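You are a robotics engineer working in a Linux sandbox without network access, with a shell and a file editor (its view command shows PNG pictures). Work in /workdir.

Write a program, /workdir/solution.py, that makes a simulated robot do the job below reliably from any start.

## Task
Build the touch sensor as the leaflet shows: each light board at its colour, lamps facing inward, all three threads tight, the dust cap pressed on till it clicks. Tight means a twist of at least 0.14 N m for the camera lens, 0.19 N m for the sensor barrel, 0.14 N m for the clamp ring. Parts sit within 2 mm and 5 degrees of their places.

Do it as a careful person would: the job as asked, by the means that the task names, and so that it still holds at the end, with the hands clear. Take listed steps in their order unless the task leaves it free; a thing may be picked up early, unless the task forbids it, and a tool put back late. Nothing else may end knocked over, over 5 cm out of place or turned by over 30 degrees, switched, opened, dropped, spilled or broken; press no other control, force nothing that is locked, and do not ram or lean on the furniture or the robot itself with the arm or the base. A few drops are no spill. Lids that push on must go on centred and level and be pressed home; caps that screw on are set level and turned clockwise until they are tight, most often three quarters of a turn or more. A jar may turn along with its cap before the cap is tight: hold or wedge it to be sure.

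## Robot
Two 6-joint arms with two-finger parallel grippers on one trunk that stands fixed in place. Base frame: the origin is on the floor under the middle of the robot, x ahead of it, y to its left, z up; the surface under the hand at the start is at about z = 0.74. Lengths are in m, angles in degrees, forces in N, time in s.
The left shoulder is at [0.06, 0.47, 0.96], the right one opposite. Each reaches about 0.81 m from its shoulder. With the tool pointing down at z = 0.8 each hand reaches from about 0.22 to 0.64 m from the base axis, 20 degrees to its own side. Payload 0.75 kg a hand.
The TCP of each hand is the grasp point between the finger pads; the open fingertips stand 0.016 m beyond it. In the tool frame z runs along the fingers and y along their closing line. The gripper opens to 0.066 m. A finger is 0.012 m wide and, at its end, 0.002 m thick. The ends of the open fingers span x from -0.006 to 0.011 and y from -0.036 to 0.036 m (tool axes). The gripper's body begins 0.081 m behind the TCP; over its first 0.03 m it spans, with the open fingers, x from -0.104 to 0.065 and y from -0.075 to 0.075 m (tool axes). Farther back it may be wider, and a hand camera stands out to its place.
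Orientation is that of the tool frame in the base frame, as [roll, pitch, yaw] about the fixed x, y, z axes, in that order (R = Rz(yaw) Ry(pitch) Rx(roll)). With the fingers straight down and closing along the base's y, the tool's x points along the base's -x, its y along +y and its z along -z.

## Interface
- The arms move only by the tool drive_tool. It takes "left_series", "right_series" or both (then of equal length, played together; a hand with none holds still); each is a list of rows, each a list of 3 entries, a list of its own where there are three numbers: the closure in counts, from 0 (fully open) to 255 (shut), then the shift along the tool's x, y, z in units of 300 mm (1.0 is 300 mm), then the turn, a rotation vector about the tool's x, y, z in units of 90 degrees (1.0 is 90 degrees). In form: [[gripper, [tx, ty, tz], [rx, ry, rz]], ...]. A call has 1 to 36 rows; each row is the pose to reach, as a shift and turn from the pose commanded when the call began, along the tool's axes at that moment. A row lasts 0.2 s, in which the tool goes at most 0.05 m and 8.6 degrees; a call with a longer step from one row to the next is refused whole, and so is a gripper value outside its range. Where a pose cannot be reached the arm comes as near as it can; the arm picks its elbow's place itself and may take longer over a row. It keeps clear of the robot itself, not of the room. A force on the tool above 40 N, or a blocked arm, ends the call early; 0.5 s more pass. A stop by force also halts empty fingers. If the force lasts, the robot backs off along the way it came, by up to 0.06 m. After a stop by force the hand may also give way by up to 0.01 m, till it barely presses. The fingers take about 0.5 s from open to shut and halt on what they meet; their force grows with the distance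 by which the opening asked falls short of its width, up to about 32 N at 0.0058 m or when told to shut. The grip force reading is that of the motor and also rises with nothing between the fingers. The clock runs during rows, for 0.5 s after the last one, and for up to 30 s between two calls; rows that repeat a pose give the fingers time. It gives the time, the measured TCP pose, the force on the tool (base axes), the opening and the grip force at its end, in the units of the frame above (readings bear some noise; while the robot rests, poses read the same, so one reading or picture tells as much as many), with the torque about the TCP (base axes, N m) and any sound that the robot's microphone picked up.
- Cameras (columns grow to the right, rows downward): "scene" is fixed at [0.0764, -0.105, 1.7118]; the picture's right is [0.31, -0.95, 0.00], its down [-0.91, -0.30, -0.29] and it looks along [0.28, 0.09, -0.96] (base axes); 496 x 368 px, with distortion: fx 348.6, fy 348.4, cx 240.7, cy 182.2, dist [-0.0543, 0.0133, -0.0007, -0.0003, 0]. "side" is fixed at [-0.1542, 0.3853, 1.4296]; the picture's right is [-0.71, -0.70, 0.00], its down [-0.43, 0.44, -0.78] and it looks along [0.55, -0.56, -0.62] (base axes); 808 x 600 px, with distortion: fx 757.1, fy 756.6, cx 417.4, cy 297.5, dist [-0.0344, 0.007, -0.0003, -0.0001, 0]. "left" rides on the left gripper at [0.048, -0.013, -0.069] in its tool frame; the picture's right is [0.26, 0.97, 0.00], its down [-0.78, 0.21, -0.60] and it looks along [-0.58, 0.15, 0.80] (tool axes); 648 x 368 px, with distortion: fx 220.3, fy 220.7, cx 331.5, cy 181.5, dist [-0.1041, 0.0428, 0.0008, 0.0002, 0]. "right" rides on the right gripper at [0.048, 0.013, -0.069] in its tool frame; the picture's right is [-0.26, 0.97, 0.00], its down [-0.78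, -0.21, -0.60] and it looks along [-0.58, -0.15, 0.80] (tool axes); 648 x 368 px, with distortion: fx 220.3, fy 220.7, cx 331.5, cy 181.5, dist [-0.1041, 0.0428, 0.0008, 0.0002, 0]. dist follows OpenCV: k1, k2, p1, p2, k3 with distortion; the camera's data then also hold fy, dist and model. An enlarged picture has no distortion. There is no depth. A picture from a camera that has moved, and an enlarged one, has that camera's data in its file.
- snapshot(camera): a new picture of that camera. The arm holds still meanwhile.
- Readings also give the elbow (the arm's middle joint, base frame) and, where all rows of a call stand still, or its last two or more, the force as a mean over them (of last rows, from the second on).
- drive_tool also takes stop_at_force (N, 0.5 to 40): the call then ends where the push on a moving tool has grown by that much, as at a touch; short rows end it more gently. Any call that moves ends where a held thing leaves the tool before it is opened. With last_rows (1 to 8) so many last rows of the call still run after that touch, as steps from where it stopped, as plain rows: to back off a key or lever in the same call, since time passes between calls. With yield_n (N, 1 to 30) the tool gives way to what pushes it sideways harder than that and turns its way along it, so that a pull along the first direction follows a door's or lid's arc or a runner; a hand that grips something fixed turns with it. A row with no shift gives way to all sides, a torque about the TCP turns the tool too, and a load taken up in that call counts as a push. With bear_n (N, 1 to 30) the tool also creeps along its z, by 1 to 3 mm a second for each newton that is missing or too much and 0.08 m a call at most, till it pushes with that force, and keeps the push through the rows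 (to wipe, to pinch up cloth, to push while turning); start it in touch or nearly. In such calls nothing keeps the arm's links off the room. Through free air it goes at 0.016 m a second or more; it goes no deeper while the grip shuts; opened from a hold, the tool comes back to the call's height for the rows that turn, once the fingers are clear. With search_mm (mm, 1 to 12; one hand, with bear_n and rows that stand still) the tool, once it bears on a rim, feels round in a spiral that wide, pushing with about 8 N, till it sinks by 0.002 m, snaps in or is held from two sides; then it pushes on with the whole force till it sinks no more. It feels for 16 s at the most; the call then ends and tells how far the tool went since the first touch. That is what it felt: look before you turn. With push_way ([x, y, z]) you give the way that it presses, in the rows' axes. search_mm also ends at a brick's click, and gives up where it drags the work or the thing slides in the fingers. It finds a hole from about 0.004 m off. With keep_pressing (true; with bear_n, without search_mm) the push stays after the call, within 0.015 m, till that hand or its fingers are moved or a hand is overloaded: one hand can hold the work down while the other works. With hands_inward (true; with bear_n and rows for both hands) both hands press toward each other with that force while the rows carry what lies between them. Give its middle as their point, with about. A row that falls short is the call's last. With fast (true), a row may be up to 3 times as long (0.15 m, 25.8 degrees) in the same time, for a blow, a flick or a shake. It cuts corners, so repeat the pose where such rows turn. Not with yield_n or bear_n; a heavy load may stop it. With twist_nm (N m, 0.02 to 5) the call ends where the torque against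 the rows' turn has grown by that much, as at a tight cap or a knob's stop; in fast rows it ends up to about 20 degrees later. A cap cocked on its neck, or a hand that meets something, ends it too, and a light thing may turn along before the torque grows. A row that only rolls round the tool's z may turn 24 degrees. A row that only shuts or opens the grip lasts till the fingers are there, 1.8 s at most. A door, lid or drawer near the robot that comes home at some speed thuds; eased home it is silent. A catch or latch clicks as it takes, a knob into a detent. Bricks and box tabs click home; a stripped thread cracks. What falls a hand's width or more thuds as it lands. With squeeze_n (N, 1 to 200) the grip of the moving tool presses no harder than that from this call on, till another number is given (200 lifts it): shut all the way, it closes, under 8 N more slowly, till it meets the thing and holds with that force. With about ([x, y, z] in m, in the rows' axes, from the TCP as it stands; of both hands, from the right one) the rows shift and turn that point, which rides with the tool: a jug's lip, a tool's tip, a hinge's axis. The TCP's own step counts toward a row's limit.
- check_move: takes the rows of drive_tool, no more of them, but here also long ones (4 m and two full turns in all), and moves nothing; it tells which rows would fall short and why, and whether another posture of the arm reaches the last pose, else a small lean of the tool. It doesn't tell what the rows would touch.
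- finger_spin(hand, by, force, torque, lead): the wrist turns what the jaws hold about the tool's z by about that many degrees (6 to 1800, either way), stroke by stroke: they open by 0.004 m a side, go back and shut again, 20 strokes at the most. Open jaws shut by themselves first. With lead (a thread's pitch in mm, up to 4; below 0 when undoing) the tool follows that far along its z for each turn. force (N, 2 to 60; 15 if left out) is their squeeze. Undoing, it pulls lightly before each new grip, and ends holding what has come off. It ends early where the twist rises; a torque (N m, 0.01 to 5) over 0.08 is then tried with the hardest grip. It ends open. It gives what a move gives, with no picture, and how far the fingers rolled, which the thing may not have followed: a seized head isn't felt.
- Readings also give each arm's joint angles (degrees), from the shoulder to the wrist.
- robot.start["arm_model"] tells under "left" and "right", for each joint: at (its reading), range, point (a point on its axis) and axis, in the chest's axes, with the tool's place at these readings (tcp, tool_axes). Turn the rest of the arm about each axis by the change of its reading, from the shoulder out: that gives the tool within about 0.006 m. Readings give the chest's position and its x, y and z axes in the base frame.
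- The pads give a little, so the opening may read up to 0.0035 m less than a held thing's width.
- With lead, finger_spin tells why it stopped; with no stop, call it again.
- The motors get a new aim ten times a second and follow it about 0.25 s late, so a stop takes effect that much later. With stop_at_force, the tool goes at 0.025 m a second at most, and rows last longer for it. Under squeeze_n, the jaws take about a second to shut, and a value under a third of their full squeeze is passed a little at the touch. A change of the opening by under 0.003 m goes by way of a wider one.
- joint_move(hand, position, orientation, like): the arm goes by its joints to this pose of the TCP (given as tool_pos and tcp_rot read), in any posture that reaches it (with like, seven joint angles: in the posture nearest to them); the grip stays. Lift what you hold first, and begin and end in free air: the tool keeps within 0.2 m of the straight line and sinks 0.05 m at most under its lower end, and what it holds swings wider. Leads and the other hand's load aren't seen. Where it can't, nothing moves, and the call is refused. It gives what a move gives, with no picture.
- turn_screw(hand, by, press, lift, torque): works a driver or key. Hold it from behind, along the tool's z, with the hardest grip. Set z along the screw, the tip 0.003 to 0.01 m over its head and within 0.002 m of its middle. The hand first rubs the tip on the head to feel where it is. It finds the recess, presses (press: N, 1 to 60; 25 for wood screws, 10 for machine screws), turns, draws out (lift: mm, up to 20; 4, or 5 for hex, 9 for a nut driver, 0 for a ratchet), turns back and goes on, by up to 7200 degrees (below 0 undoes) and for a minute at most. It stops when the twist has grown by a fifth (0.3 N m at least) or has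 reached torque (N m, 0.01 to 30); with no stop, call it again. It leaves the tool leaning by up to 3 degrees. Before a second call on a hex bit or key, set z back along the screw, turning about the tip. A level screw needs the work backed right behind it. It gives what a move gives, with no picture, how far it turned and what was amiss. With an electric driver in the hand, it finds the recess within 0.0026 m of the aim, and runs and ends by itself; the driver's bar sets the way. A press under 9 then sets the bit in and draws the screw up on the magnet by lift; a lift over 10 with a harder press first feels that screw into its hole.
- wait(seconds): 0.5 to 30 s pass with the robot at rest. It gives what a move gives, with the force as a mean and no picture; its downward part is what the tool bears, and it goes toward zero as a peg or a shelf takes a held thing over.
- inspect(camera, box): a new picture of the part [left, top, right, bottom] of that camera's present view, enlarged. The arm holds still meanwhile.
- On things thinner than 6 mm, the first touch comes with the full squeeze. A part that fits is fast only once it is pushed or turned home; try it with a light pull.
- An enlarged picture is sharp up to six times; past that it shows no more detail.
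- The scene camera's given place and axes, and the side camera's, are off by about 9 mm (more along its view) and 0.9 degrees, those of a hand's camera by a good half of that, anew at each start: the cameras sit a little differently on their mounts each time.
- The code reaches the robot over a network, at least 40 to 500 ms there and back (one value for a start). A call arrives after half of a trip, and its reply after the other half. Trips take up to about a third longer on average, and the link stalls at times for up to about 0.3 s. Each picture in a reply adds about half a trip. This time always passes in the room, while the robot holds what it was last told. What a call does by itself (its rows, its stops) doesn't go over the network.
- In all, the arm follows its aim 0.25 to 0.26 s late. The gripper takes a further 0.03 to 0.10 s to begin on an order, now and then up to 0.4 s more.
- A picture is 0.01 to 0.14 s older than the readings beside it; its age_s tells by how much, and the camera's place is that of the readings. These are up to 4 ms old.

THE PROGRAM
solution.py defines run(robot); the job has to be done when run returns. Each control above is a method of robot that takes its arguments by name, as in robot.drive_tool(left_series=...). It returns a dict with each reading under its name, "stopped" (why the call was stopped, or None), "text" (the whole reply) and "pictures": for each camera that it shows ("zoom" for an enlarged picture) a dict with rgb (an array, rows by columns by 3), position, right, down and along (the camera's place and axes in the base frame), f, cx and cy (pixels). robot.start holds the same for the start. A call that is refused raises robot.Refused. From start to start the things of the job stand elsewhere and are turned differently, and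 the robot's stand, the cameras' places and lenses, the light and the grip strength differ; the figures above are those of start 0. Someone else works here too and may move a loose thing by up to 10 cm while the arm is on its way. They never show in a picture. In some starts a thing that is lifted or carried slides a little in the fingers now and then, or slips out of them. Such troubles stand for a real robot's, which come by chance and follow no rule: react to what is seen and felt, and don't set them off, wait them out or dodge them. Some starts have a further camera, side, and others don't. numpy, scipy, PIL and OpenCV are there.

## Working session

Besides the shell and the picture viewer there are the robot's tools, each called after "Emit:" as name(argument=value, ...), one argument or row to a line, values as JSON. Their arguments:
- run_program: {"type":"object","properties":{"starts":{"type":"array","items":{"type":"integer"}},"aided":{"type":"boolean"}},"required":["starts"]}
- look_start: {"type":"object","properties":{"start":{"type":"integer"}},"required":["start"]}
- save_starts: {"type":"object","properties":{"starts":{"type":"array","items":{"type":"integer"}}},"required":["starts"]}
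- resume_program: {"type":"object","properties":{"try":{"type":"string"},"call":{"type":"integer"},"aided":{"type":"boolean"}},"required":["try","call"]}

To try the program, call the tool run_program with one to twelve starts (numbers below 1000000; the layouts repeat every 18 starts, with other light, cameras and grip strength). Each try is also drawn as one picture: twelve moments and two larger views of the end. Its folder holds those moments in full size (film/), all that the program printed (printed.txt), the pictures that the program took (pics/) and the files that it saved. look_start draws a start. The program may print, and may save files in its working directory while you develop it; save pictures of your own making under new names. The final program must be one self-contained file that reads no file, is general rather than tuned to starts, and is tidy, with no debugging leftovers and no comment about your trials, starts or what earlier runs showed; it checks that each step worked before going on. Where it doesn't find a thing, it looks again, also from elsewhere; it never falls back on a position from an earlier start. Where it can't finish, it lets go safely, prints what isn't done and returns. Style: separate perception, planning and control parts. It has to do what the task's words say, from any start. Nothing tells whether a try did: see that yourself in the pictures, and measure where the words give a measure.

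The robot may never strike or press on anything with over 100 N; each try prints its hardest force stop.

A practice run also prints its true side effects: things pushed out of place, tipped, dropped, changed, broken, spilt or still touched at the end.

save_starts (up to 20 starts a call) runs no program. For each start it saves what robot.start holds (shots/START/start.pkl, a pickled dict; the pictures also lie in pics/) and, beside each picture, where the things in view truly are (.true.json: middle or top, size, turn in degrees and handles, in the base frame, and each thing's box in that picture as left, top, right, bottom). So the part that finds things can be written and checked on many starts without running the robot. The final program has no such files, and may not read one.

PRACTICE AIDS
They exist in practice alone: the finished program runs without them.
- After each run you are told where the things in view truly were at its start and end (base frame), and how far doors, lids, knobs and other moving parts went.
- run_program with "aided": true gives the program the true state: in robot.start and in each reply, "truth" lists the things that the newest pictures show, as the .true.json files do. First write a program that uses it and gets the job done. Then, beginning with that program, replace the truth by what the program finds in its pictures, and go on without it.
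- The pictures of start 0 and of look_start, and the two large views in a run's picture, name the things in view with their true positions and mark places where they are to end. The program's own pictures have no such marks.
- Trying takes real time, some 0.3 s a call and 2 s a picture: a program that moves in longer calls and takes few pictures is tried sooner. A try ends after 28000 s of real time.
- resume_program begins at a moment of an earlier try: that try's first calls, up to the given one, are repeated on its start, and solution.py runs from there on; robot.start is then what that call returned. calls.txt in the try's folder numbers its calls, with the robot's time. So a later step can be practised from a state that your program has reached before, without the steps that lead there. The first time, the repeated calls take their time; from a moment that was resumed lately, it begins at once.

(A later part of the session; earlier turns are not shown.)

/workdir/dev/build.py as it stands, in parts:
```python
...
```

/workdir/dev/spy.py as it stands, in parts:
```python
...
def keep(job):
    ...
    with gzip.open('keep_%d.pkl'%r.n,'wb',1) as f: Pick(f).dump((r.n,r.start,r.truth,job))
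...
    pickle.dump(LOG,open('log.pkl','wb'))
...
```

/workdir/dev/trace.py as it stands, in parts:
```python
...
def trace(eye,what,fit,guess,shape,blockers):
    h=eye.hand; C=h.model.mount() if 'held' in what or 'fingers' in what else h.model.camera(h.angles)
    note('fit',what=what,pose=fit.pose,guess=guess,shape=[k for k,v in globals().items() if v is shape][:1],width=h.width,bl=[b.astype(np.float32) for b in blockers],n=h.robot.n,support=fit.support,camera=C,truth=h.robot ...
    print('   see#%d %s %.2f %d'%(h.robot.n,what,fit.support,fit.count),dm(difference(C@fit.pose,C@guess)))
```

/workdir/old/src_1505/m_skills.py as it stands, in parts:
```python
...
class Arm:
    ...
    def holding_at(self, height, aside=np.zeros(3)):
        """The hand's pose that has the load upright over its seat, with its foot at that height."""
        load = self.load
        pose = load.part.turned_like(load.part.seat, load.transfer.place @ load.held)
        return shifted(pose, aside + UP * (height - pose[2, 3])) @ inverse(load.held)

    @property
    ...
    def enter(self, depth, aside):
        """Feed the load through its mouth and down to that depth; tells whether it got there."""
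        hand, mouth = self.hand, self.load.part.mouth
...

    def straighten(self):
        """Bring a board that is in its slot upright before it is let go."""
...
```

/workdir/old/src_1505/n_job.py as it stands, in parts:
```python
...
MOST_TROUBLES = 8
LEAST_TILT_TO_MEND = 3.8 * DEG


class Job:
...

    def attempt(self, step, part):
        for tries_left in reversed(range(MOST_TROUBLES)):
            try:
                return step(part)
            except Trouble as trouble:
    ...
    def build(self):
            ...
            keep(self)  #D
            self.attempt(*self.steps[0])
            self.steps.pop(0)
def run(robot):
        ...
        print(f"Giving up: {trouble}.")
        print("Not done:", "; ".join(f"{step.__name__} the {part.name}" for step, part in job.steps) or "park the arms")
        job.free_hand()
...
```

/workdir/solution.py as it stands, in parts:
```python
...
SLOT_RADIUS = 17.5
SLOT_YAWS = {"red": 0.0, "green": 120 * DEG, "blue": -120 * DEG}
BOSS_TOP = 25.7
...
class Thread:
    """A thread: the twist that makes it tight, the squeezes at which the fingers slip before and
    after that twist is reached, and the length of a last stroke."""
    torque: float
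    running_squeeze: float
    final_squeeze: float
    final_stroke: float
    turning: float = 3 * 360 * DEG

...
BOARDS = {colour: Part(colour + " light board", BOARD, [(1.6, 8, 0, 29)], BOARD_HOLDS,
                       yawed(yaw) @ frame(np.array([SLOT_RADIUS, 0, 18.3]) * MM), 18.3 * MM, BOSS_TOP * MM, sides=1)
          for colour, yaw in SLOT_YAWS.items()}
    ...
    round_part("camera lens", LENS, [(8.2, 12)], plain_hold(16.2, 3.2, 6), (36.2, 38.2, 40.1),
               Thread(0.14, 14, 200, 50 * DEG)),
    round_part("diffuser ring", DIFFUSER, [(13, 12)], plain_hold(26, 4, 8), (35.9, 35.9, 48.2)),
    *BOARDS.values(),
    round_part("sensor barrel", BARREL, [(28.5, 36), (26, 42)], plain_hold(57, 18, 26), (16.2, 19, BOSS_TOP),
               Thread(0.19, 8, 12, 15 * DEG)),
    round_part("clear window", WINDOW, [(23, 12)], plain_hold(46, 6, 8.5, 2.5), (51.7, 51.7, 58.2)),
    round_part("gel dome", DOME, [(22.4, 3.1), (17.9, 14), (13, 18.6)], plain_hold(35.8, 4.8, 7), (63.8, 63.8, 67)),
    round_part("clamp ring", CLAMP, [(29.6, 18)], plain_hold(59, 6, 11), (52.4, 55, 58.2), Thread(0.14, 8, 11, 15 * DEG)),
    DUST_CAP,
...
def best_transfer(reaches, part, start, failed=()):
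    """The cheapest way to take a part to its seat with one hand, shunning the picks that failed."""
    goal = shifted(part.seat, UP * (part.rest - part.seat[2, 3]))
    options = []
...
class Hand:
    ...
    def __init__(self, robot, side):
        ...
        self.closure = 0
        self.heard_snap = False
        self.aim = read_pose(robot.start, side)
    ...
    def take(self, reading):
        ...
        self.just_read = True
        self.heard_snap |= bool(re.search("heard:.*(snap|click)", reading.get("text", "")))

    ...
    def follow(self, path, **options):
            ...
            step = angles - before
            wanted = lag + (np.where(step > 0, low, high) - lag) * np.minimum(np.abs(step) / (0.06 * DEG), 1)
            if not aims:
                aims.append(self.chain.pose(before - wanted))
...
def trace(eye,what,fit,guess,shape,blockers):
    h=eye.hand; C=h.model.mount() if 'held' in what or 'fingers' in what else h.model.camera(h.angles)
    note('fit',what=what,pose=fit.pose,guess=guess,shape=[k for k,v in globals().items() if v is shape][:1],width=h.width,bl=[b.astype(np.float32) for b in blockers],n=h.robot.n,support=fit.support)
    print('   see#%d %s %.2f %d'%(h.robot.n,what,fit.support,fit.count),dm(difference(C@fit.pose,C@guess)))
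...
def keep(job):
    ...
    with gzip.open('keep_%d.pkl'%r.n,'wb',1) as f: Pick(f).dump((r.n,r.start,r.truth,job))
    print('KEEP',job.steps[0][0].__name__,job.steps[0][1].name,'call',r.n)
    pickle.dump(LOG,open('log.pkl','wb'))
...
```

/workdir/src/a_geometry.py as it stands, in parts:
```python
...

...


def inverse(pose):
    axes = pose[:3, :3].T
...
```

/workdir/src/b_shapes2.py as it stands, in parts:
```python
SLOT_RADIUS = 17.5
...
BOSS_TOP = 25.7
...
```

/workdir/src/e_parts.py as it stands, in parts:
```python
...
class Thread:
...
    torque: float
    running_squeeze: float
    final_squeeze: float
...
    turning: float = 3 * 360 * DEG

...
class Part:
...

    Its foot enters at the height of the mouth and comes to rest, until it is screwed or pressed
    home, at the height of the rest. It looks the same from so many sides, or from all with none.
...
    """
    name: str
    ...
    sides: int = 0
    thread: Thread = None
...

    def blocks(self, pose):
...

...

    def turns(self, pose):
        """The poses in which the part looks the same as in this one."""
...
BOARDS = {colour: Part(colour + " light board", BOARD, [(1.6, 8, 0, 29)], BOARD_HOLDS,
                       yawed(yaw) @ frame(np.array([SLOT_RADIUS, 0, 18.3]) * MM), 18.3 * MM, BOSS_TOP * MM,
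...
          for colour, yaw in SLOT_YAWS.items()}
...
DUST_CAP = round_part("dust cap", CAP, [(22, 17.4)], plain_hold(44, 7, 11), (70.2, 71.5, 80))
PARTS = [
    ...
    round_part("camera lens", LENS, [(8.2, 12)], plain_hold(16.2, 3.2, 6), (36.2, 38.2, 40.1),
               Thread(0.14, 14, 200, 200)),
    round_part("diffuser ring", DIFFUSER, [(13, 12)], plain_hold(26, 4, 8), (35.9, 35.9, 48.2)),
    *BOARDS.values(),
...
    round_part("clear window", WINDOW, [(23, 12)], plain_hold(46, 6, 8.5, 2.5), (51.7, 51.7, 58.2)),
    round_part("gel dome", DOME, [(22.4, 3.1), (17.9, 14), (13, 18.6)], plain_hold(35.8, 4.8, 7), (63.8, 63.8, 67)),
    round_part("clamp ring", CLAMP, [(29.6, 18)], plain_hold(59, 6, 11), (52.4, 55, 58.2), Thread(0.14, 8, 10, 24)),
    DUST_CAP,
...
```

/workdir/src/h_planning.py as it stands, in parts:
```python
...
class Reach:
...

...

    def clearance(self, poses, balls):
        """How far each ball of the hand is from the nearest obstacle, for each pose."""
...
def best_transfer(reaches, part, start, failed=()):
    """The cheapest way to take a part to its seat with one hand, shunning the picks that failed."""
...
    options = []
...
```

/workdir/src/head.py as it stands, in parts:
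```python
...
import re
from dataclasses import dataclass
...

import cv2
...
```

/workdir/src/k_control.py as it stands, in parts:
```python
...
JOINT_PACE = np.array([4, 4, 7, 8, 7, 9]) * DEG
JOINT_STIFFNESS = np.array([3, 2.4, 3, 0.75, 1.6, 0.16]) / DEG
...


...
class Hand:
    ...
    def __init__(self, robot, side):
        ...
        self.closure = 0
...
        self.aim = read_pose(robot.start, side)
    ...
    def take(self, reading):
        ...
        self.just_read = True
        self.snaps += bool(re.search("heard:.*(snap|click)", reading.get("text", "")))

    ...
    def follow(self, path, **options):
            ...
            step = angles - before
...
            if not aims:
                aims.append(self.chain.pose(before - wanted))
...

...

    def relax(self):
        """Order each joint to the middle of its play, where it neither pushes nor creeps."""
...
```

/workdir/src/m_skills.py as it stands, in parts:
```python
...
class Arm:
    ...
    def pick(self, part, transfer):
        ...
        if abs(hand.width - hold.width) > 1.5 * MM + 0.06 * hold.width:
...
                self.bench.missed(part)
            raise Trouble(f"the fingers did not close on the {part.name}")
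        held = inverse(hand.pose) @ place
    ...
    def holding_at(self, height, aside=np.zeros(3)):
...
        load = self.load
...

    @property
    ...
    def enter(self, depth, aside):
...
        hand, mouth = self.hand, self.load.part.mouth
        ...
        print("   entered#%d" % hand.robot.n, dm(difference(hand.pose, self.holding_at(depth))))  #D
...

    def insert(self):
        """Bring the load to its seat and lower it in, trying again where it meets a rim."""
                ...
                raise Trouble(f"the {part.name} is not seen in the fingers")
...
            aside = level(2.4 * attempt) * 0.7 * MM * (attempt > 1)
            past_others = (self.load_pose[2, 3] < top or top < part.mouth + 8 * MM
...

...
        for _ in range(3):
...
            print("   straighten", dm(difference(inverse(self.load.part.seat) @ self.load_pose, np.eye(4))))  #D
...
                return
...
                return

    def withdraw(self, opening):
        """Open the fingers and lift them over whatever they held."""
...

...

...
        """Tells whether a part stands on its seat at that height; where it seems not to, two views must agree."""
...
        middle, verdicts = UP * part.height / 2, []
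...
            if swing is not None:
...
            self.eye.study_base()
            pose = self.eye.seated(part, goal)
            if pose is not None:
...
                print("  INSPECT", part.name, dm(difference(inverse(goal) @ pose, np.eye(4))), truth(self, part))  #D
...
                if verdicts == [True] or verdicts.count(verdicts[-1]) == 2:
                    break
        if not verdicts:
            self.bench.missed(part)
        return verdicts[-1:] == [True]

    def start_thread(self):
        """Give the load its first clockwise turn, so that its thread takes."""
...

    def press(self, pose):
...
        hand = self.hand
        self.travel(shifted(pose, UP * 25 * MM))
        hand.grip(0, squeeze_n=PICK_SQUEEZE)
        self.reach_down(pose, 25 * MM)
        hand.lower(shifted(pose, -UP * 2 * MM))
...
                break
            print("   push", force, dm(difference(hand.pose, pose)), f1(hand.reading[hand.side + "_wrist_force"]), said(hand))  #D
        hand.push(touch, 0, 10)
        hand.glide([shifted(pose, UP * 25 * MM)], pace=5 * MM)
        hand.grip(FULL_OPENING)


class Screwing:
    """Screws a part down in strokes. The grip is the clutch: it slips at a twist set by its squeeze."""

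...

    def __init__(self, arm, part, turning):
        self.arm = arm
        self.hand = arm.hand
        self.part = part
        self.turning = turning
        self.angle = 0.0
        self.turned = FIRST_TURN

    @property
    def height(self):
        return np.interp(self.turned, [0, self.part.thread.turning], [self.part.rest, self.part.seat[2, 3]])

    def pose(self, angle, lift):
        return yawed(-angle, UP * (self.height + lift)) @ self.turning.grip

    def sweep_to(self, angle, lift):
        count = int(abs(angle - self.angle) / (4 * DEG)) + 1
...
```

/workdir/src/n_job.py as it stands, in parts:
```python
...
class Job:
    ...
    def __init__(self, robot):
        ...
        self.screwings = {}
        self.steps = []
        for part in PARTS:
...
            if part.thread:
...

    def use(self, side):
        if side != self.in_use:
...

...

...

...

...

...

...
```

```bash
cd /workdir; cp -r src old/src_$(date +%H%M); python3 - <<'EOF'
import re
def sub(f,a,b,n=1):
    s=open(f'src/{f}.py').read(); assert s.count(a)>=1,(f,a); assert n!=1 or s.count(a)==1,(f,a,s.count(a)); open(f'src/{f}.py','w').write(s.replace(a,b))
# control
sub('k_control','JOINT_STIFFNESS = np.array([3, 2.4, 3, 0.75, 1.6, 0.16]) / DEG\n','JOINT_STIFFNESS = np.array([3, 2.4, 3, 0.75, 1.6, 0.16]) / DEG\nJOINT_OVERRUN = np.array([0, 0.13, 0.12, 0, 0, 0]) * DEG\n')
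sub('k_control','''            wanted = lag + (np.where(step > 0, low, high) - lag) * np.minimum(np.abs(step) / (0.06 * DEG), 1)
''','''            overrun = JOINT_OVERRUN * np.minimum(np.abs(angles - self.angles) / (0.5 * DEG), 1)
            edge = np.where(step > 0, low + overrun, high - overrun)
            wanted = lag + (edge - lag) * np.minimum(np.abs(step) / (0.06 * DEG), 1)
''')
sub('k_control','self.heard_snap = False','self.snaps = 0')
sub('k_control','self.heard_snap |= bool(','self.snaps += bool(')
sub('k_control','''    def relax(self):''','''    def wind(self, angle):
        """Turn the orders clockwise about the base's axis, whether or not the hand can follow."""
        step = self.model.solve(yawed(-angle) @ self.pose, self.angles) - self.angles
        return self.send([self.chain.pose(self.orders + step * share) for share in (0.5, 1)])

    def relax(self):''')
# parts
sub('e_parts','''    """A thread: the twist that makes it tight, the squeezes at which the fingers slip before and
    after that twist is reached, and the length of a last stroke."""
    torque: float
    running_squeeze: float
    final_squeeze: float
    final_stroke: float
''','''    """A thread: the twist that makes it tight, and the squeezes to run it down, tighten it and try it."""
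    torque: float
    running_squeeze: float
    final_squeeze: float
    proof_squeeze: float
''')
sub('e_parts','Thread(0.14, 14, 200, 50 * DEG)','Thread(0.14, 14, 200, 200)')
sub('e_parts','Thread(0.19, 8, 12, 15 * DEG)','Thread(0.19, 8, 10, 24)')
sub('e_parts','Thread(0.14, 8, 11, 15 * DEG)','Thread(0.14, 8, 10, 24)')
sub('e_parts','''    Its foot enters at the height of the mouth and comes to rest, until it is screwed or pressed
    home, at the height of the rest. It looks the same from so many sides, or from all with none.
''','''    Its foot enters at the height of the mouth and comes to rest, until it is screwed or pressed
    home, at the height of the rest. It looks the same from so many sides, or from all with none.
    It is let go with a lean toward its x, and counts as upright up to the most tilt.
''')
sub('e_parts','''    thread: Thread = None
''','''    thread: Thread = None
    lean: float = 0.0
    most_tilt: float = 4 * DEG
''')
sub('e_parts','''    def turns(self, pose):''','''    def seated_at(self, height):
        return shifted(self.seat, UP * (height - self.seat[2, 3]))

    def turns(self, pose):''')
sub('e_parts','''18.3 * MM, BOSS_TOP * MM, sides=1)''','''18.3 * MM, BOSS_TOP * MM,
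                       sides=1, lean=1.6 * DEG, most_tilt=2 * DEG)''')
sub('b_shapes2','{"red": 0.0, "green": 120 * DEG, "blue": -120 * DEG}','{"blue": -120 * DEG, "red": 0.0, "green": 120 * DEG}')
sub('h_planning','goal = shifted(part.seat, UP * (part.rest - part.seat[2, 3]))','goal = part.seated_at(part.rest)')
sub('h_planning','''    def clearance(self, poses, balls):''','''    def reaches(self, pose):
        return self.strain(self.model.postures(pose[None]))[0] < NO_WAY

    def clearance(self, poses, balls):''')
# skills
sub('m_skills','''        """The hand's pose that has the load upright over its seat, with its foot at that height."""
        load = self.load
        pose = load.part.turned_like(load.part.seat, load.transfer.place @ load.held)
        return shifted(pose, aside + UP * (height - pose[2, 3])) @ inverse(load.held)
''','''        """The hand's pose that has the load over its seat, with its foot at that height."""
        load = self.load
        pose = load.part.turned_like(load.part.seated_at(height), load.transfer.place @ load.held)
        return pitched(shifted(pose, aside), load.part.lean) @ inverse(load.held)
''')
sub('m_skills','''        """Feed the load through its mouth and down to that depth; tells whether it got there."""''','''        """Feed the load through its mouth and down to that depth; tells whether it got there upright."""''')
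sub('m_skills','''        return self.load_pose[2, 3] < depth + 3 * MM

''','''        return self.load_pose[2, 3] < depth + 3 * MM and tilt_of(self.load_pose) < self.load.part.lean + 4.5 * DEG

''')
sub('m_skills','''            aside = level(2.4 * attempt)''','''            if not self.reach().reaches(self.holding_at(part.mouth)):
                raise Trouble(f"the {part.name} has swung too far in the fingers")
            aside = level(2.4 * attempt)''')
s=open('src/m_skills.py').read()
a=s.index('    def straighten(self):'); b=s.index('    def withdraw(')
s=s[:a]+'''    def set_lean(self):
        """Give a board that is in its slot the slight outward lean from which it settles upright."""
        part = self.load.part
        for _ in range(3):
            miss = part.lean - rotation_vector((inverse(part.seat) @ self.load_pose)[:3, :3])[1]
            goal = pitched(self.load_pose, miss) @ inverse(self.load.held)
            print("   straighten", dm(difference(inverse(self.load.part.seat) @ self.load_pose, np.eye(4))))  #D
            if abs(miss) < 1.1 * DEG or not self.reach().reaches(goal):
                return
            self.hand.glide([goal], pace=1.2 * MM)
            if not self.gauge_load():
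                return

'''+s[b:]
a=s.index('    def finds_seated('); b=s.index('    def start_thread(')
s=s[:a]+'''    def look_down(self, target, swing):
        self.travel(self.reach().viewpoint(target, swing, 5, target[2] / MM + 30, 15))

    def finds_seated(self, part, height, most_rise, swings=(None, 0, -40, 40)):
        """Tells whether a part stands on its seat at that height; where it seems not to, two views must agree."""
        goal = part.turned_like(part.seated_at(height), self.bench.places[part])
        middle, verdicts = UP * part.height / 2, []
        for swing in swings:
            if swing is not None:
                self.look_down(UP * (height + part.height), swing)
            self.eye.study_base()
            pose = self.eye.seated(part, goal)
            if pose is not None:
                self.bench.places[part] = shifted(pose, UP * max(height - pose[2, 3], 0))
                print("  INSPECT", part.name, dm(difference(inverse(goal) @ pose, np.eye(4))), truth(self, part))  #D
                miss = apply(pose, middle) - apply(goal, middle)
                verdicts.append(norm(miss[:2]) < 2 * MM and abs(miss[2]) < most_rise and tilt_of(pose) < part.most_tilt)
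                if verdicts == [True] or verdicts.count(verdicts[-1]) == 2:
                    break
        if not verdicts:
            self.bench.missed(part)
        return verdicts[-1:] == [True]

'''+s[b:]
a=s.index('    def press(self, pose):')
s=s[:a]+'''    def press(self, pose):
        """Bear down with shut fingers at a pose, harder and harder, till just past a snap."""
        hand = self.hand
        self.travel(shifted(pose, UP * 25 * MM))
        hand.grip(0, squeeze_n=PICK_SQUEEZE)
        self.reach_down(pose, 25 * MM)
        hand.lower(shifted(pose, -UP * 2 * MM))
        touch, snaps = hand.angles, hand.snaps
        for force in (3, 5, 7, 9, 11):
            snapped = hand.snaps > snaps
            if hand.push(touch, force, 5) or snapped:
                break
            print("   push", force, dm(difference(hand.pose, pose)), f1(hand.reading[hand.side + "_wrist_force"]), said(hand))  #D
        hand.push(touch, 0, 10)
        hand.glide([shifted(pose, UP * 25 * MM)], pace=5 * MM)
        hand.grip(FULL_OPENING)


class Screwing:
    """Screws a part down in strokes. The grip is the clutch: it slips at a twist set by its squeeze."""

    FINAL_STROKE = 45 * DEG
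    PROOF_STEP, IDLE_STEPS, PROOF_STEPS = 1.5 * DEG, 5, 14

    def __init__(self, arm, part, turning):
        self.arm = arm
        self.hand = arm.hand
        self.part = part
        self.turning = turning
        self.angle = 0.0
        self.turned = FIRST_TURN

    @property
    def height(self):
        return np.interp(self.turned, [0, self.part.thread.turning], [self.part.rest, self.part.seat[2, 3]])

    def pose(self, angle, lift):
        return yawed(-angle, UP * (self.height + lift)) @ self.turning.grip

    def sweep_to(self, angle, lift):
        count = int(abs(angle - self.angle) / (4 * DEG)) + 1
        self.hand.glide([self.pose(a, lift) for a in np.linspace(self.angle, angle, count + 1)[1:]], pace=27 * MM)
        self.angle = angle

    def go_back(self, by):
        """Bring the open fingers beside the part, that far before the end of the sweep."""
        hand, start = self.hand, max(self.turning.sweep - by, 0)
        if start != self.angle:
            self.sweep_to(start, 2.5 * MM)
        if norm(difference(self.pose(start, 0), hand.pose)[:2]) > 1.5 * MM:
            hand.line_up(self.pose(start, 2.5 * MM))
        if hand.lower(self.pose(start, 0)) > 1.5 * MM:
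            raise Trouble(f"the fingers do not get down beside the {self.part.name}")
        print("   regrip", dm(difference(self.hand.pose, self.pose(start, 0))))  #D

    def check_grip(self):
        width = self.part.holds[0].width
        if abs(self.hand.width - width) > 3 * MM + 0.06 * width:
            raise Trouble(f"the fingers have lost the {self.part.name}")

    def grip(self, squeeze):
        self.hand.grip(0, squeeze_n=squeeze)
        self.check_grip()

    def release(self):
        self.check_grip()
        self.hand.relax()
        self.hand.grip(self.part.holds[0].opening())

    def stroke(self, by, squeeze):
        """Go back open, grip, turn on by that much and open again."""
        self.go_back(by)
        self.grip(squeeze)
        self.turned += self.turning.sweep - self.angle
        self.sweep_to(self.turning.sweep, -1 * MM)
        print("   stroke#%d %.0f twist %.2f w %.1f" % (self.hand.robot.n, self.turned / DEG, self.hand.twist, self.hand.width / MM), dm(difference(self.hand.pose, self.pose(self.angle, 0))), said(self.hand))  #D
        self.release()

    def twists(self, count):
        """Wind the arm on in small steps and give the twist read after each."""
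        for _ in range(count):
            self.hand.wind(self.PROOF_STEP)
            self.angle += self.PROOF_STEP
            print("   wound %.2f" % self.hand.twist, dm(difference(self.hand.pose, self.pose(self.angle, 0))))  #D
            yield self.hand.twist

    def is_tight(self):
        """Tells whether the part bears well over its twist; steps with open fingers show the joints' friction."""
        self.go_back((self.IDLE_STEPS + self.PROOF_STEPS) * self.PROOF_STEP)
        friction = np.mean(list(self.twists(self.IDLE_STEPS))[2:])
        self.grip(self.part.thread.proof_squeeze)
        tight = any(twist - friction > 1.35 * self.part.thread.torque for twist in self.twists(self.PROOF_STEPS))
        print("   PROOF", self.part.name, tight, "friction %.2f" % friction, "twist %.2f" % self.hand.twist)  #D
        self.release()
        return tight

    def run(self):
        thread, hold = self.part.thread, self.part.holds[0]
        rise = self.part.height - self.turning.grip[2, 3] + 18 * MM
        self.angle = 0.0
        self.arm.travel(self.pose(0, rise))
        self.arm.eye.study_base()
        self.hand.grip(hold.opening())
        self.arm.reach_down(self.pose(0, 0), rise)
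        while self.turned < thread.turning:
            self.stroke(thread.turning + self.FINAL_STROKE - self.turned, thread.running_squeeze)
        for _ in range(6):
            self.stroke(self.FINAL_STROKE, thread.final_squeeze)
            if self.is_tight():
                self.arm.withdraw(hold.opening())
                return
        raise Trouble(f"the {self.part.name} does not get tight")
'''
s=s.replace('''            raise Trouble(f"the fingers did not close on the {part.name}")''','''            if on_base(place):
                self.bench.missed(part)
            raise Trouble(f"the fingers did not close on the {part.name}")''')
open('src/m_skills.py','w').write(s)
sub('a_geometry','def inverse(pose):','''def pitched(pose, angle):
    """The pose turned about its own y."""
    return pose @ frame(axes=rotation(np.array([0, angle, 0])))


def inverse(pose):''')
sub('head','from dataclasses import dataclass\n','from dataclasses import dataclass\nfrom functools import partial\n')
s=open('src/n_job.py').read()
s=s.replace('LEAST_TILT_TO_MEND = 3.8 * DEG\n','')
a=s.index('        self.steps = []'); b=s.index('    def use(')
s=s[:a]+'''        self.steps = []
        for part in PARTS:
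            if part is SENSOR_BARREL:
                self.steps.append(("check the light boards", self.check_boards))
            self.steps.append((f"place the {part.name}", partial(self.place, part)))
            if part.thread:
                self.steps.append((f"tighten the {part.name}", partial(self.tighten, part)))
        self.steps.append((f"press the {DUST_CAP.name} on", partial(self.press, DUST_CAP)))

'''+s[b:]
a=s.index('    def survey('); b=s.index('    def free_hand(')
s=s[:a]+'''    def survey(self, part):
        """Look the table over with both arms away, from more places till the part is found; tells whether it is."""
        self.use(None)
        self.bench.forget_loose_things()
        for overview in self.overviews():
            self.bench.take_in(overview)
            if part in self.bench.places:
                return True
        return False

    def prepare(self):
        for arm in self.arms.values():
            arm.hand.swing(arm.parking)
        self.survey(PARTS[0])
        if self.bench.to_robot is None:
            raise Trouble("the base is not found")
        for side in self.arms:
            self.use(side).calibrate()

    def is_seated(self, part, height, most_rise=1.8 * MM):
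        """Look at a part's seat with the arm in use, or else with the nearer one."""
        nearer = min(self.arms, key=lambda side: norm(self.arms[side].hand.model.shoulder))
        swings = (None,) * bool(self.in_use) + (0, -40, 40)
        self.bench.places.setdefault(part, part.seated_at(height))
        return self.use(self.in_use or nearer).finds_seated(part, height, most_rise, swings)

    def place(self, part):
        if part not in self.bench.places and not self.survey(part):
            if self.is_seated(part, part.rest):
                return
            if part not in self.bench.places:
                raise Trouble(f"the {part.name} is not found")
        transfer = best_transfer(self.reaches(part), part, self.bench.places[part], self.failed_picks[part])
        print("PLACE", part.name, describe(transfer, part), "t %.0f" % self.robot.t)  #D
        self.failed_picks[part].append(transfer.pick)
        if transfer.cost > NO_WAY:
            self.bench.missed(part)
            raise Trouble(f"no hand can take the {part.name} to its place")
        arm = self.use(transfer.side)
        arm.pick(part, transfer)
        self.screwings.pop(part, None)
        for each in self.arms.values():
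            each.hand.snaps = 0
        arm.insert()
        if part.thread:
            arm.start_thread()
        if part.lean:
            arm.set_lean()
        arm.let_go()
        if not self.is_seated(part, part.rest):
            raise Trouble(f"the {part.name} is not on its seat")

    def check_boards(self):
        """Look at all the boards again, since setting one may tip another, and set anew those that lean."""
        for _ in range(len(BOARDS) + 1):
            if self.in_use:
                self.arms[self.in_use].look_down(UP * 47 * MM, 0)
            leaning = next((board for board in BOARDS.values() if not self.is_seated(board, board.rest)), None)
            if leaning is None:
                return
            self.place(leaning)
        raise Trouble("the light boards do not stay upright")

    def tighten(self, part):
        if part not in self.bench.places or (part in self.screwings
                                             and not self.is_seated(part, self.screwings[part].height, 3.5 * MM)):
            self.place(part)
        if part not in self.screwings:
            turning = best_turning(self.reaches(part), part, self.in_use)
            self.screwings[part] = Screwing(self.arms[turning.side], part, turning)
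            print("SCREW", part.name, turning.side, "lean %.0f sweep %.0f" % (np.arcsin(-turning.grip[2, 0]) / DEG, turning.sweep / DEG), "t %.0f" % self.robot.t)  #D
        self.use(self.screwings[part].turning.side)
        self.screwings[part].run()
        if not self.is_seated(part, part.seat[2, 3]):
            raise Trouble(f"the {part.name} is not down on its seat")

    def press(self, part):
        if part not in self.bench.places:
            self.place(part)
        side, pose = best_press(self.reaches(part), apply(self.bench.places[part], UP * part.height))
        print("PRESS", side, "t %.0f" % self.robot.t)  #D
        self.use(side).press(pose)
        if self.is_seated(part, part.seat[2, 3], 1 * MM) and any(arm.hand.snaps for arm in self.arms.values()):
            return
        if not self.is_seated(part, part.rest):
            self.place(part)
        raise Trouble(f"the {part.name} has not clicked home")

'''+s[b:]
s=s.replace('def attempt(self, step, part):','def attempt(self, step):').replace('return step(part)','return step()').replace('self.attempt(*self.steps[0])','self.attempt(self.steps[0][1])')
s=s.replace('"; ".join(f"{step.__name__} the {part.name}" for step, part in job.steps)','"; ".join(name for name, _ in job.steps)')
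open('src/n_job.py','w').write(s)
sub('e_parts','''    round_part("sensor barrel", BARREL, [(28.5, 36), (26, 42)], plain_hold(57, 18, 26), (16.2, 19, BOSS_TOP),
               Thread(0.19, 8, 10, 24)),
''','''    SENSOR_BARREL,
''')
sub('e_parts','DUST_CAP = round_part','''SENSOR_BARREL = round_part("sensor barrel", BARREL, [(28.5, 36), (26, 42)], plain_hold(57, 18, 26),
                           (16.2, 19, BOSS_TOP), Thread(0.19, 8, 10, 24))
DUST_CAP = round_part''')
s=open('dev/spy.py').read()
s=s.replace("print('KEEP',job.steps[0][0].__name__,job.steps[0][1].name,'call',r.n)","print('KEEP',job.steps[0][0],'call',r.n)")
open('dev/spy.py','w').write(s)
s=open('dev/trace.py').read()
s=s.replace("n=h.robot.n,support=fit.support)","n=h.robot.n,support=fit.support,camera=C,truth=h.robot.truth.get(what.replace(' held','')))")
open('dev/trace.py','w').write(s)
EOF
grep -n "SLOT_YAWS" src/*.py | cut -c1-140; sed -n '/def boards/,/^class/p' src/c_vision2.py | head -60
```

```text
src/b_shapes2.py:4:SLOT_YAWS = {"blue": -120 * DEG, "red": 0.0, "green": 120 * DEG}
src/b_shapes2.py:12:    for yaw in SLOT_YAWS.values():
src/c_vision2.py:131:            marks = apply(turned, [(level(yaw) * 34.5 + UP * 8) * MM for yaw in SLOT_YAWS.values()])
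src/c_vision2.py:132:            return norm(self.tint_at(marks)[:, 1:] - [BOARD_TINTS[colour] for colour in SLOT_YAWS])
src/e_parts.py:121:          for colour, yaw in SLOT_YAWS.items()}
    def boards(self, rack, colours):
        """The slot of the rack in which the board of each colour stands."""
        points = np.array(list(itertools.product((-1.5, 0, 1.5), (-6, -2, 2, 6), (14, 19, 29)))) * MM
        misfits = []
        for slot in RACK_SLOTS:
            tints = self.tint_at(apply(rack @ slot, points))[:, 1:]
            misfits.append([np.percentile(np.linalg.norm(tints - BOARD_TINTS[c], axis=1), 25) for c in colours])
        order = min(itertools.permutations(range(3), len(colours)),
                    key=lambda slots: sum(misfits[slot][i] for i, slot in enumerate(slots)))
        print("  boards", order, np.round(misfits, 2).tolist())  #D
        return {colour: rack @ RACK_SLOTS[slot] for colour, slot in zip(colours, order)}

    def clutter(self, known):
        """Heights, on the coarse pixels, of what else stands on the table: as high as it is wide."""
        free = cv2.morphologyEx((self.bare > 0.3).astype(np.uint8), cv2.MORPH_OPEN, np.ones((3, 3)))
        _, labels, sizes, _ = cv2.connectedComponentsWithStats(free)
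        free = (labels == 1 + sizes[1:, cv2.CC_STAT_AREA].argmax()).astype(np.uint8)
        table = cv2.fillConvexPoly(np.zeros_like(free), cv2.convexHull(cv2.findNonZero(free)), 1)
        table_and_beyond = np.maximum.accumulate(table[::-1])[::-1]
        for thing in known:
            pixels = self.view.pixels(apply(self.to_camera, thing.corners(4 * MM))) / self.PITCH
            cv2.fillConvexPoly(free, cv2.convexHull(pixels.round().astype(np.int32)), 1)
        taken = (1 - free) * table_and_beyond
        depth = cv2.distanceTransform(taken, cv2.DIST_L2, cv2.DIST_MASK_PRECISE) * self.PITCH * MM
        size = cv2.dilate(depth, cv2.getStructuringElement(cv2.MORPH_ELLIPSE, (21, 21)))
        return np.minimum(4 * depth, 2 * size) * (size > 5 * MM)


class Relief:
```

```bash
cd /workdir; sed -i 's/swings = (None,) \* bool(self.in_use) + (0, -40, 40)/swings = (None,) * bool(self.in_use) + (-40, 40, 0)/' src/n_job.py; sed -i 's/def finds_seated(self, part, height, most_rise, swings=(None, 0, -40, 40)):/def finds_seated(self, part, height, most_rise, swings):/' src/m_skills.py
cat > dev/x_bv.py <<'EOF'
def views(job,sides):
    for side in sides:
        arm=job.use(side)
        for sw in (0,-40,40):
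            arm.look_down(UP*47*MM,sw); arm.eye.study_base(); o=[]
            for b in BOARDS.values():
                p=arm.eye.seated(b,b.seat)
                o.append('%s/%d'%('none' if p is None else '%.1f,%.1f'%tuple(difference(inverse(b.seat)@p,np.eye(4))[3:5]/DEG),job.robot.truth[b.name]['tilt']))
            _print(side[0],sw,*o,end=' | ')
        _print()
def go(robot):
    job=Job(robot); job.prepare()
    for name,step in job.steps[:7]:
        if not name.startswith('tighten'): job.attempt(step)
    views(job,['left','right'])
    for leans in ((6,-4,6),(-4,6,-4)):
        for b,lean in zip(BOARDS.values(),leans):
            try:
                t=best_transfer(job.reaches(b),b,job.bench.places[b]); arm=job.use(t.side); arm.pick(b,t); arm.insert()
                b.lean=lean*DEG; arm.set_lean(); b.lean=1.6*DEG; arm.let_go()
            except Trouble as e: _print(e); job.free_hand()
        views(job,[job.in_use,[s for s in job.arms if s!=job.in_use][0]])
    job.attempt(job.check_boards); views(job,[job.in_use])
EOF
python3 dev/build.py x_bv
```

```text
2236 lines
```

Emit:
run_program(
  starts=[10,5,8],
  aided=true,
)

```text
start 10: the program ran to its end; ended at 1137 s after 706 calls; force stops 0; side effects: none; picture: runs/040_start10/film.png
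truly, at the start (base frame, m): camera module middle [0.569, 0.166, 0.751], turned -42.0 degrees; diffuser ring middle [0.558, 0.213, 0.746], turned 165.0 degrees; red light board middle [0.442, 0.152, 0.76], turned -90.0 degrees; green light board middle [0.442, 0.248, 0.76], turned -90.0 degrees; blue light board middle [0.442, 0.2, 0.76], turned -90.0 degrees; clear window middle [0.389, 0.218, 0.746], turned 24.0 degrees; gel dome middle [0.5, -0.119, 0.749], turned 177.0 degrees; camera lens middle [0.653, 0.165, 0.746], turned -101.0 degrees; sensor barrel middle [0.453, 0.338, 0.761], turned -147.0 degrees; clamp ring middle [0.449, 0.03, 0.749], turned -171.0 degrees; dust cap middle [0.649, -0.126, 0.749], turned -92.0 degrees; orange lead middle [0.446, 0.45, 0.743]; orange plug middle [0.544, 0.408, 0.746], turned -90.0 degrees; tennis ball middle [0.623, 0.305, 0.777], turned -90.0 degrees; orange plug middle [0.544, 0.492, 0.746], turned -90.0 degrees; green lead middle [0.446, 0.593, 0.743]
truly, at the end (base frame, m): camera module middle [0.548, 0.05, 0.769], turned -1.0 degrees; diffuser ring middle [0.547, 0.05, 0.782], turned 92.0 degrees; red light board middle [0.565, 0.05, 0.772], turned -90.0 degrees; green light board middle [0.539, 0.065, 0.773], turned 30.0 degrees; blue light board middle [0.539, 0.035, 0.773], turned 150.0 degrees; clear window middle [0.389, 0.218, 0.746], turned 24.0 degrees; gel dome middle [0.5, -0.119, 0.749], turned 177.0 degrees; camera lens middle [0.548, 0.05, 0.785], turned -149.0 degrees; sensor barrel middle [0.453, 0.338, 0.761], turned -147.0 degrees; clamp ring middle [0.449, 0.03, 0.749], turned -171.0 degrees; dust cap middle [0.649, -0.126, 0.749], turned -92.0 degrees; tennis ball middle [0.623, 0.305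, 0.777], turned -90.0 degrees; sensor leaflet middle [0.787, 0.134, 0.873], turned -90.0 degrees; orange plug middle [0.544, 0.408, 0.746], turned -90.0 degrees; orange lead middle [0.446, 0.45, 0.743]; orange plug middle [0.544, 0.492, 0.746], turned -90.0 degrees
l 0 0.3,-0.0/0 -0.2,-0.4/0 -0.4,0.6/0 | l -40 0.3,-0.2/0 -0.2,-0.3/0 -0.4,0.6/0 | l 40 none/0 -0.3,-0.1/0 -0.5,0.3/0 | 
r 0 -0.1,0.4/0 0.1,-0.6/0 none/0 | r -40 none/0 none/0 none/0 | r 40 none/0 none/0 none/0 | 
l 0 0.3,-0.1/0 -0.2,-6.5/6 -0.5,-3.3/4 | l -40 0.2,-0.1/0 -0.2,-6.6/6 -0.4,-3.2/4 | l 40 none/0 0.6,-5.4/6 -0.8,-3.3/4 | 
r 0 0.1,0.7/0 0.1,-6.3/6 -0.1,-4.3/4 | r -40 none/0 none/6 none/4 | r 40 0.1,1.1/0 0.4,-6.5/6 -0.1,-3.8/4 | 
the fingers did not close on the red light board
l 0 0.4,6.5/7 -0.2,-3.4/3 -0.5,-3.7/5 | l -40 0.4,6.3/7 -0.1,-3.1/3 -0.3,-3.5/5 | l 40 none/7 -0.2,-2.8/3 -0.9,-3.7/5 | 
r 0 -0.2,6.4/7 0.0,-2.7/3 -0.4,-5.0/5 | r -40 none/7 none/3 none/5 | r 40 0.1,5.1/7 0.0,-3.2/3 -0.1,-4.4/5 | 
Trying again: the blue light board is not on its seat.
Trying again: the red light board is not on its seat.
l 0 0.5,-0.0/0 -0.3,-0.7/0 -0.4,1.0/0 | l -40 0.4,-0.2/0 -0.3,-0.5/0 -0.2,1.1/0 | l 40 none/0 -0.4,-0.1/0 -0.6,0.6/0 | 
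real 1662 s, cpu 69 s, sim 1136 s, 706 calls

start 5: the program ran to its end; ended at 983 s after 581 calls; force stops 0; side effects: none; picture: runs/040_start5/film.png
truly, at the start (base frame, m): camera module middle [0.55, -0.078, 0.751], turned -170.0 degrees; diffuser ring middle [0.354, 0.313, 0.746], turned -58.0 degrees; red light board middle [0.342, 0.102, 0.76], turned -90.0 degrees; green light board middle [0.342, 0.198, 0.76], turned -90.0 degrees; blue light board middle [0.342, 0.15, 0.76], turned -90.0 degrees; clear window middle [0.306, 0.013, 0.746], turned -130.0 degrees; gel dome middle [0.312, -0.22, 0.749], turned 73.0 degrees; camera lens middle [0.505, 0.119, 0.746], turned -81.0 degrees; sensor barrel middle [0.42, 0.087, 0.761], turned -151.0 degrees; clamp ring middle [0.315, -0.097, 0.749], turned 52.0 degrees; dust cap middle [0.454, -0.116, 0.749], turned 7.0 degrees; tennis ball middle [0.523, 0.255, 0.777], turned -90.0 degrees; orange plug middle [0.444, 0.358, 0.746], turned -90.0 degrees; sensor leaflet middle [0.683, 0.038, 0.873], turned -87.0 degrees; orange lead middle [0.346, 0.4, 0.743]; orange plug middle [0.444, 0.442, 0.746], turned -90.0 degrees
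truly, at the end (base frame, m): camera module middle [0.448, 0.0, 0.769], turned -90.0 degrees; diffuser ring middle [0.447, -0.001, 0.782], turned 131.0 degrees; red light board middle [0.465, 0.0, 0.772], turned -90.0 degrees; green light board middle [0.44, 0.015, 0.772], turned 30.0 degrees; blue light board middle [0.439, -0.015, 0.772], turned 150.0 degrees; clear window middle [0.306, 0.013, 0.746], turned -130.0 degrees; gel dome middle [0.312, -0.22, 0.749], turned 73.0 degrees; camera lens middle [0.448, 0.0, 0.784], turned -140.0 degrees; sensor barrel middle [0.42, 0.087, 0.761], turned -151.0 degrees; clamp ring middle [0.315, -0.097, 0.749], turned 52.0 degrees; dust cap middle [0.454, -0.116, 0.749], turned 7.0 degrees; sensor leaflet middle [0.683, 0.038, 0.873], turned -87.0 degrees; tennis ball middle [0.523, 0.255, 0.777], turned -90.0 degrees; orange plug middle [0.444, 0.358, 0.746], turned -90.0 degrees; white cloth tray middle [0.508, -0.425, 0.757], turned -90.0 degrees; orange lead middle [0.346, 0.4, 0.743]
l 0 0.2,-0.1/0 -0.3,-0.5/0 -0.4,1.1/0 | l -40 0.3,-0.4/0 -0.3,-0.3/0 0.1,1.0/0 | l 40 0.5,-0.0/0 -0.3,-0.7/0 -0.5,0.5/0 | 
r 0 0.2,0.4/0 0.3,-0.6/0 -0.2,-0.0/0 | r -40 0.3,0.1/0 0.3,-1.0/0 -0.1,0.2/0 | r 40 -0.1,0.5/0 0.3,-0.3/0 -0.2,-0.2/0 | 
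l 0 0.3,6.5/7 -0.3,-5.3/5 -0.1,6.1/6 | l -40 0.4,6.1/7 -0.3,-5.2/5 0.0,6.7/6 | l 40 0.4,6.5/7 -0.2,-5.1/5 -0.7,6.9/6 | 
r 0 -0.0,6.2/7 0.1,-5.2/5 -0.2,6.2/6 | r -40 0.1,6.5/7 0.0,-5.0/5 -0.1,6.4/6 | r 40 0.0,6.6/7 0.3,-5.1/5 -0.3,5.9/6 | 
l 0 0.4,-0.1/0 -0.2,-0.7/0 -0.4,-4.3/6 | l -40 0.4,-0.4/0 -0.3,-0.4/0 0.3,-4.4/6 | l 40 0.4,0.3/0 -0.3,-0.9/0 -0.6,-4.9/6 | 
r 0 0.4,0.9/0 0.3,-0.7/0 -0.4,-5.7/6 | r -40 0.7,0.6/0 0.1,-1.0/0 -0.6,-5.4/6 | r 40 -0.1,0.7/0 0.4,-0.6/0 -0.3,-5.9/6 | 
l 0 0.4,-0.1/0 -0.3,-0.7/0 -0.3,0.9/0 | l -40 0.4,-0.3/0 -0.2,-0.4/0 0.2,1.0/0 | l 40 0.4,0.2/0 -0.3,-1.0/0 -0.3,0.3/0 | 
real 1424 s, cpu 80 s, sim 981 s, 581 calls

start 8: the program ran to its end; ended at 1188 s after 690 calls; force stops 0; side effects: none; picture: runs/040_start8/film.png
truly, at the start (base frame, m): camera module middle [0.35, -0.057, 0.751], turned 165.0 degrees; diffuser ring middle [0.586, -0.026, 0.746], turned 165.0 degrees; red light board middle [0.392, 0.102, 0.76], turned -90.0 degrees; green light board middle [0.392, 0.198, 0.76], turned -90.0 degrees; blue light board middle [0.392, 0.15, 0.76], turned -90.0 degrees; clear window middle [0.383, 0.044, 0.746], turned -87.0 degrees; gel dome middle [0.369, -0.238, 0.749], turned 180.0 degrees; camera lens middle [0.474, -0.229, 0.746], turned -177.0 degrees; sensor barrel middle [0.406, -0.152, 0.761], turned -76.0 degrees; clamp ring middle [0.55, 0.099, 0.749], turned -60.0 degrees; dust cap middle [0.521, -0.161, 0.749], turned 170.0 degrees; tennis ball middle [0.573, 0.255, 0.777], turned -90.0 degrees; orange plug middle [0.494, 0.358, 0.746], turned -90.0 degrees; orange lead middle [0.396, 0.4, 0.743]; orange plug middle [0.494, 0.442, 0.746], turned -90.0 degrees
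truly, at the end (base frame, m): camera module middle [0.498, 0.0, 0.769], turned 90.0 degrees; diffuser ring middle [0.497, 0.0, 0.782], turned 115.0 degrees; red light board middle [0.515, 0.0, 0.772], turned -90.0 degrees; green light board middle [0.49, 0.015, 0.772], turned 30.0 degrees; blue light board middle [0.489, -0.014, 0.773], turned 150.0 degrees; clear window middle [0.383, 0.044, 0.746], turned -87.0 degrees; gel dome middle [0.369, -0.238, 0.749], turned 180.0 degrees; camera lens middle [0.498, 0.0, 0.784], turned -54.0 degrees; sensor barrel middle [0.406, -0.152, 0.761], turned -76.0 degrees; clamp ring middle [0.55, 0.099, 0.749], turned -60.0 degrees; dust cap middle [0.521, -0.161, 0.749], turned 170.0 degrees; tennis ball middle [0.573, 0.255, 0.777], turned -90.0 degrees; sensor leaflet middle [0.766, 0.021, 0.873], turned -90.0 degrees; orange plug middle [0.494, 0.358, 0.746], turned -90.0 degrees; orange lead middle [0.396, 0.4, 0.743]; orange plug middle [0.494, 0.442, 0.746], turned -90.0 degrees
Trying again: the blue light board is not on its seat.
l 0 0.1,-0.1/0 -0.3,-0.6/0 -0.2,0.3/0 | l -40 0.2,-0.4/0 -0.4,-0.5/0 -0.1,0.4/0 | l 40 none/0 -0.3,-0.9/0 -0.5,0.3/0 | 
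r 0 0.2,0.4/0 0.2,-0.6/0 -0.4,-0.2/0 | r -40 0.1,0.1/0 0.0,-0.4/0 none/0 | r 40 0.2,0.4/0 0.3,-0.7/0 -0.5,-0.3/0 | 
l 0 0.2,6.1/6 -0.2,6.1/7 -0.1,5.0/5 | l -40 0.4,5.8/6 -0.3,6.3/7 -0.1,5.0/5 | l 40 none/6 -0.3,5.4/7 -0.2,5.2/5 | 
r 0 0.1,6.2/6 0.4,5.9/7 -0.3,5.0/5 | r -40 -0.1,6.2/6 0.3,5.5/7 none/5 | r 40 0.3,5.8/6 0.4,6.2/7 -0.5,4.7/5 | 
the fingers did not close on the red light board
l 0 0.4,-3.7/4 -0.3,5.8/7 -0.4,-3.8/5 | l -40 0.3,-3.7/4 -0.4,6.2/7 -0.1,-3.9/5 | l 40 none/4 -0.3,5.2/7 -0.9,-3.4/5 | 
r 0 0.3,-3.0/4 0.4,5.8/7 -0.5,-4.6/5 | r -40 0.5,-3.1/4 0.3,5.7/7 none/5 | r 40 0.1,-2.8/4 0.3,6.2/7 -0.4,-4.8/5 | 
l 0 0.5,-0.2/0 -0.3,-0.6/0 -0.3,-1.3/2 | l -40 0.5,-0.4/0 -0.4,-0.4/0 -0.2,-1.4/2 | l 40 none/0 -0.3,-0.8/0 -0.5,-1.5/2 | 
real 1681 s, cpu 79 s, sim 1186 s, 690 calls
```

```bash
cd /workdir; for r in 040_start10 040_start8; do awk '/at grip/{a=$0} /gripped/{print a, $0}' runs/$r/out.txt | tail -n +7 | tr -s ' ' | head -8; echo; done; grep -h "  boards" runs/0[34]*/out.txt | cut -c1-120 | sort | uniq | awk 'NR%3==0'; grep -B12 "Trying again" runs/040_start10/out.txt | grep -v -E "base 0|travel" | cut -c1-130 | tail -22; sed -n '/^PLACE blue/,/^PLACE red/p' runs/040_start8/out.txt | grep -E "PLACE|straighten|INSPECT|entered" | cut -c1-130
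```

```text
 at grip [-0.2 0.1 0.7][-0.1 -0.1 -0.1] gripped 15.2 18.0
 at grip [-0.7 0.4 -1.1][ 0.2 0.2 -0.1] gripped 15.2 17.6
 at grip [0.2 0.7 0.3][ 0.1 -0.2 -0.3] gripped 15.2 17.9
 at grip [-0.2 0.2 -0.3][ 0. 0.3 -0.2] gripped 14.9 17.8
 at grip [-2.2 1.2 -1.5][ 0.7 0.4 -0. ] gripped 20.5 17.5
 at grip [-0.3 -0.2 0.4][ 0.1 -0.2 -0.1] gripped 14.9 20.0
 at grip [ 1.2 -0.9 0.8][-0.1 -0.4 -0.1] gripped 15.2 17.8
 at grip [-0.9 1.4 -2.7][-0. 0.3 -0. ] gripped 15.2 17.5

 at grip [-0.9 -0. 0.3][0.3 0. 0. ] gripped 15.1 20.2
 at grip [ 1.4 0.2 -0.2][ 0.2 -0.1 -0.1] gripped 15.1 20.3
 at grip [-1.2 2.4 -2.4][0.4 0.4 0.2] gripped 15.5 18.4
 at grip [ 1. 1.1 -2.2][ 0. -0.2 -0.5] gripped 15.1 18.2
 at grip [0.3 0.2 0.6][0.1 0.3 0. ] gripped 15.1 20.1
 at grip [0.4 0.9 0.5][-0.1 0.2 0.3] gripped 0.0 23.7
 at grip [ 0.8 -0. 0.1][-0.2 -0. -0.1] gripped 15.1 19.3
 at grip [ 2.2 -0.4 0.5][-0. -0.3 -0.1] gripped 15.1 17.7

  boards (0, 2, 1) [[0.06, 0.99, 1.08], [0.71, 0.81, 0.34], [0.82, 0.21, 0.84]]
  boards (0, 2, 1) [[0.14, 1.3, 1.3], [0.85, 0.93, 0.23], [1.05, 0.16, 0.96]]
  boards (0, 2, 1) [[0.18, 1.3, 1.36], [0.78, 0.93, 0.23], [1.03, 0.2, 1.03]]
  boards (1, 0, 2) [[1.03, 0.05, 0.98], [0.34, 0.72, 0.81], [0.83, 0.77, 0.2]]
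  INSPECT blue light board [ 0.  -0.5  0.9][-0.1 -2.8 -0. ] TRUTH [540.  36.] z [18. 47.] yaw 150.0 tilt 4
   see#598 blue light board 0.00 0 [0. 0. 0.][0. 0. 0.]
   see#601 blue light board 0.71 84 [-1.  -0.2  0.7][-1.2  0.5 -0.5]
  INSPECT blue light board [ 0.7 -0.8  0.7][ 0.2 -1.3 -0.5] TRUTH [540.  36.] z [18. 47.] yaw 150.0 tilt 4
   see#604 blue light board 0.76 82 [-0.7 -0.   0.5][-2.4  0.7 -0.7]
  INSPECT blue light board [ 0.4 -0.6  0.5][ 0.6 -2.4 -0.7] TRUTH [540.  36.] z [18. 47.] yaw 150.0 tilt 4
Trying again: the blue light board is not on its seat.
--
   lined up#632 [-0.2 -0.3  2.3][0.1 0.1 0.2]
   inside#634 [ 1.4 -0.2  0.6][-0.2 -0.2  0.1]
   see#637 red light board held 0.99 20 [0.6 0.  0.5][-0.3  3.7  0.5]
   entered#637 [ 0.9  0.2 -1.9][-0.4 -0.2  0.2]
   straighten [ 1.  -0.   1.1][-0.4  1.4  0.2]
   see#643 red light board 0.96 41 [-0.1  0.1  0.1][0.9 5.  1. ]
  INSPECT red light board [-0.1  0.1  0.1][0.9 5.  1. ] TRUTH [566.  50.] z [18. 47.] yaw -90.0 tilt 6
   see#646 red light board 0.92 66 [-0.6 -0.2 -0.1][-0.4  5.6 -0.4]
  INSPECT red light board [-0.6 -0.2 -0.1][-0.4  5.6 -0.4] TRUTH [566.  50.] z [18. 47.] yaw -90.0 tilt 6
Trying again: the red light board is not on its seat.
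PLACE blue light board l30 c4.0 az90 lo25 ah-2 dr4 t 296
   entered#191 [-1.9  2.4 -1.7][-4.9 -7.3 -0.5]
   entered#197 [ 0.  -0.8 -0.3][2.9 3.6 0.3]
   straighten [ 0.3 -1.8  3.6][-4.5  2.3  0.3]
  INSPECT blue light board [ 0.  -0.2 -0.2][0.4 4.2 0.1] TRUTH [489. -15.] z [18. 47.] yaw 150.0 tilt 4
  INSPECT blue light board [-0.1 -0.1  0.2][0.5 3.5 0.4] TRUTH [489. -15.] z [18. 47.] yaw 150.0 tilt 4
PLACE blue light board r25 c0.8 az-180 lo20 ah0 dr0 t 383
   entered#232 [1.  0.7 0.4][-2.   1.6 -0.3]
   straighten [-0.3  0.4  0.4][-0.4 -1.  -0.3]
   straighten [0.2 0.5 0.5][-0.5  1.1  0. ]
  INSPECT blue light board [0.1 0.4 0.5][0.1 0.3 0.2] TRUTH [490. -15.] z [18. 47.] yaw 150.0 tilt 0
PLACE red light board l45 c4.3 az0 lo25 ah4 dr4 t 442
PLACE blue light board r-25 c0.9 az0 lo20 ah2 dr0 t 979
   entered#576 [-0.   0.9  0.9][-0.9  0.4  0. ]
   straighten [-0.4 -0.4  0.8][0.1 0.6 0. ]
  INSPECT blue light board [0.3 0.4 1.8][ 0.9 -0.1 -0.7] TRUTH [489. -14.] z [18. 47.] yaw 150.0 tilt 0
  INSPECT blue light board [-0.2 -0.5  0. ][ 0.6  0.7 -0.6] TRUTH [489. -14.] z [18. 47.] yaw 150.0 tilt 0
  INSPECT blue light board [ 0.8 -0.3  1.2][ 0.1  0.5 -0.3] TRUTH [489. -14.] z [18. 47.] yaw 150.0 tilt 0
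  INSPECT blue light board [ 0.1 -0.5  0.7][ 0.3  0.8 -0.3] TRUTH [489. -14.] z [18. 47.] yaw 150.0 tilt 0
  INSPECT red light board [-0.6  0.1  0.6][0.3 5.9 0.1] TRUTH [516.   0.] z [18. 47.] yaw -90.0 tilt 7
  INSPECT red light board [-0.2  0.3  0.2][ 0.2  5.2 -0.2] TRUTH [516.   0.] z [18. 47.] yaw -90.0 tilt 7
PLACE red light board l45 c8.2 az0 lo25 ah5 dr4 t 1048
```

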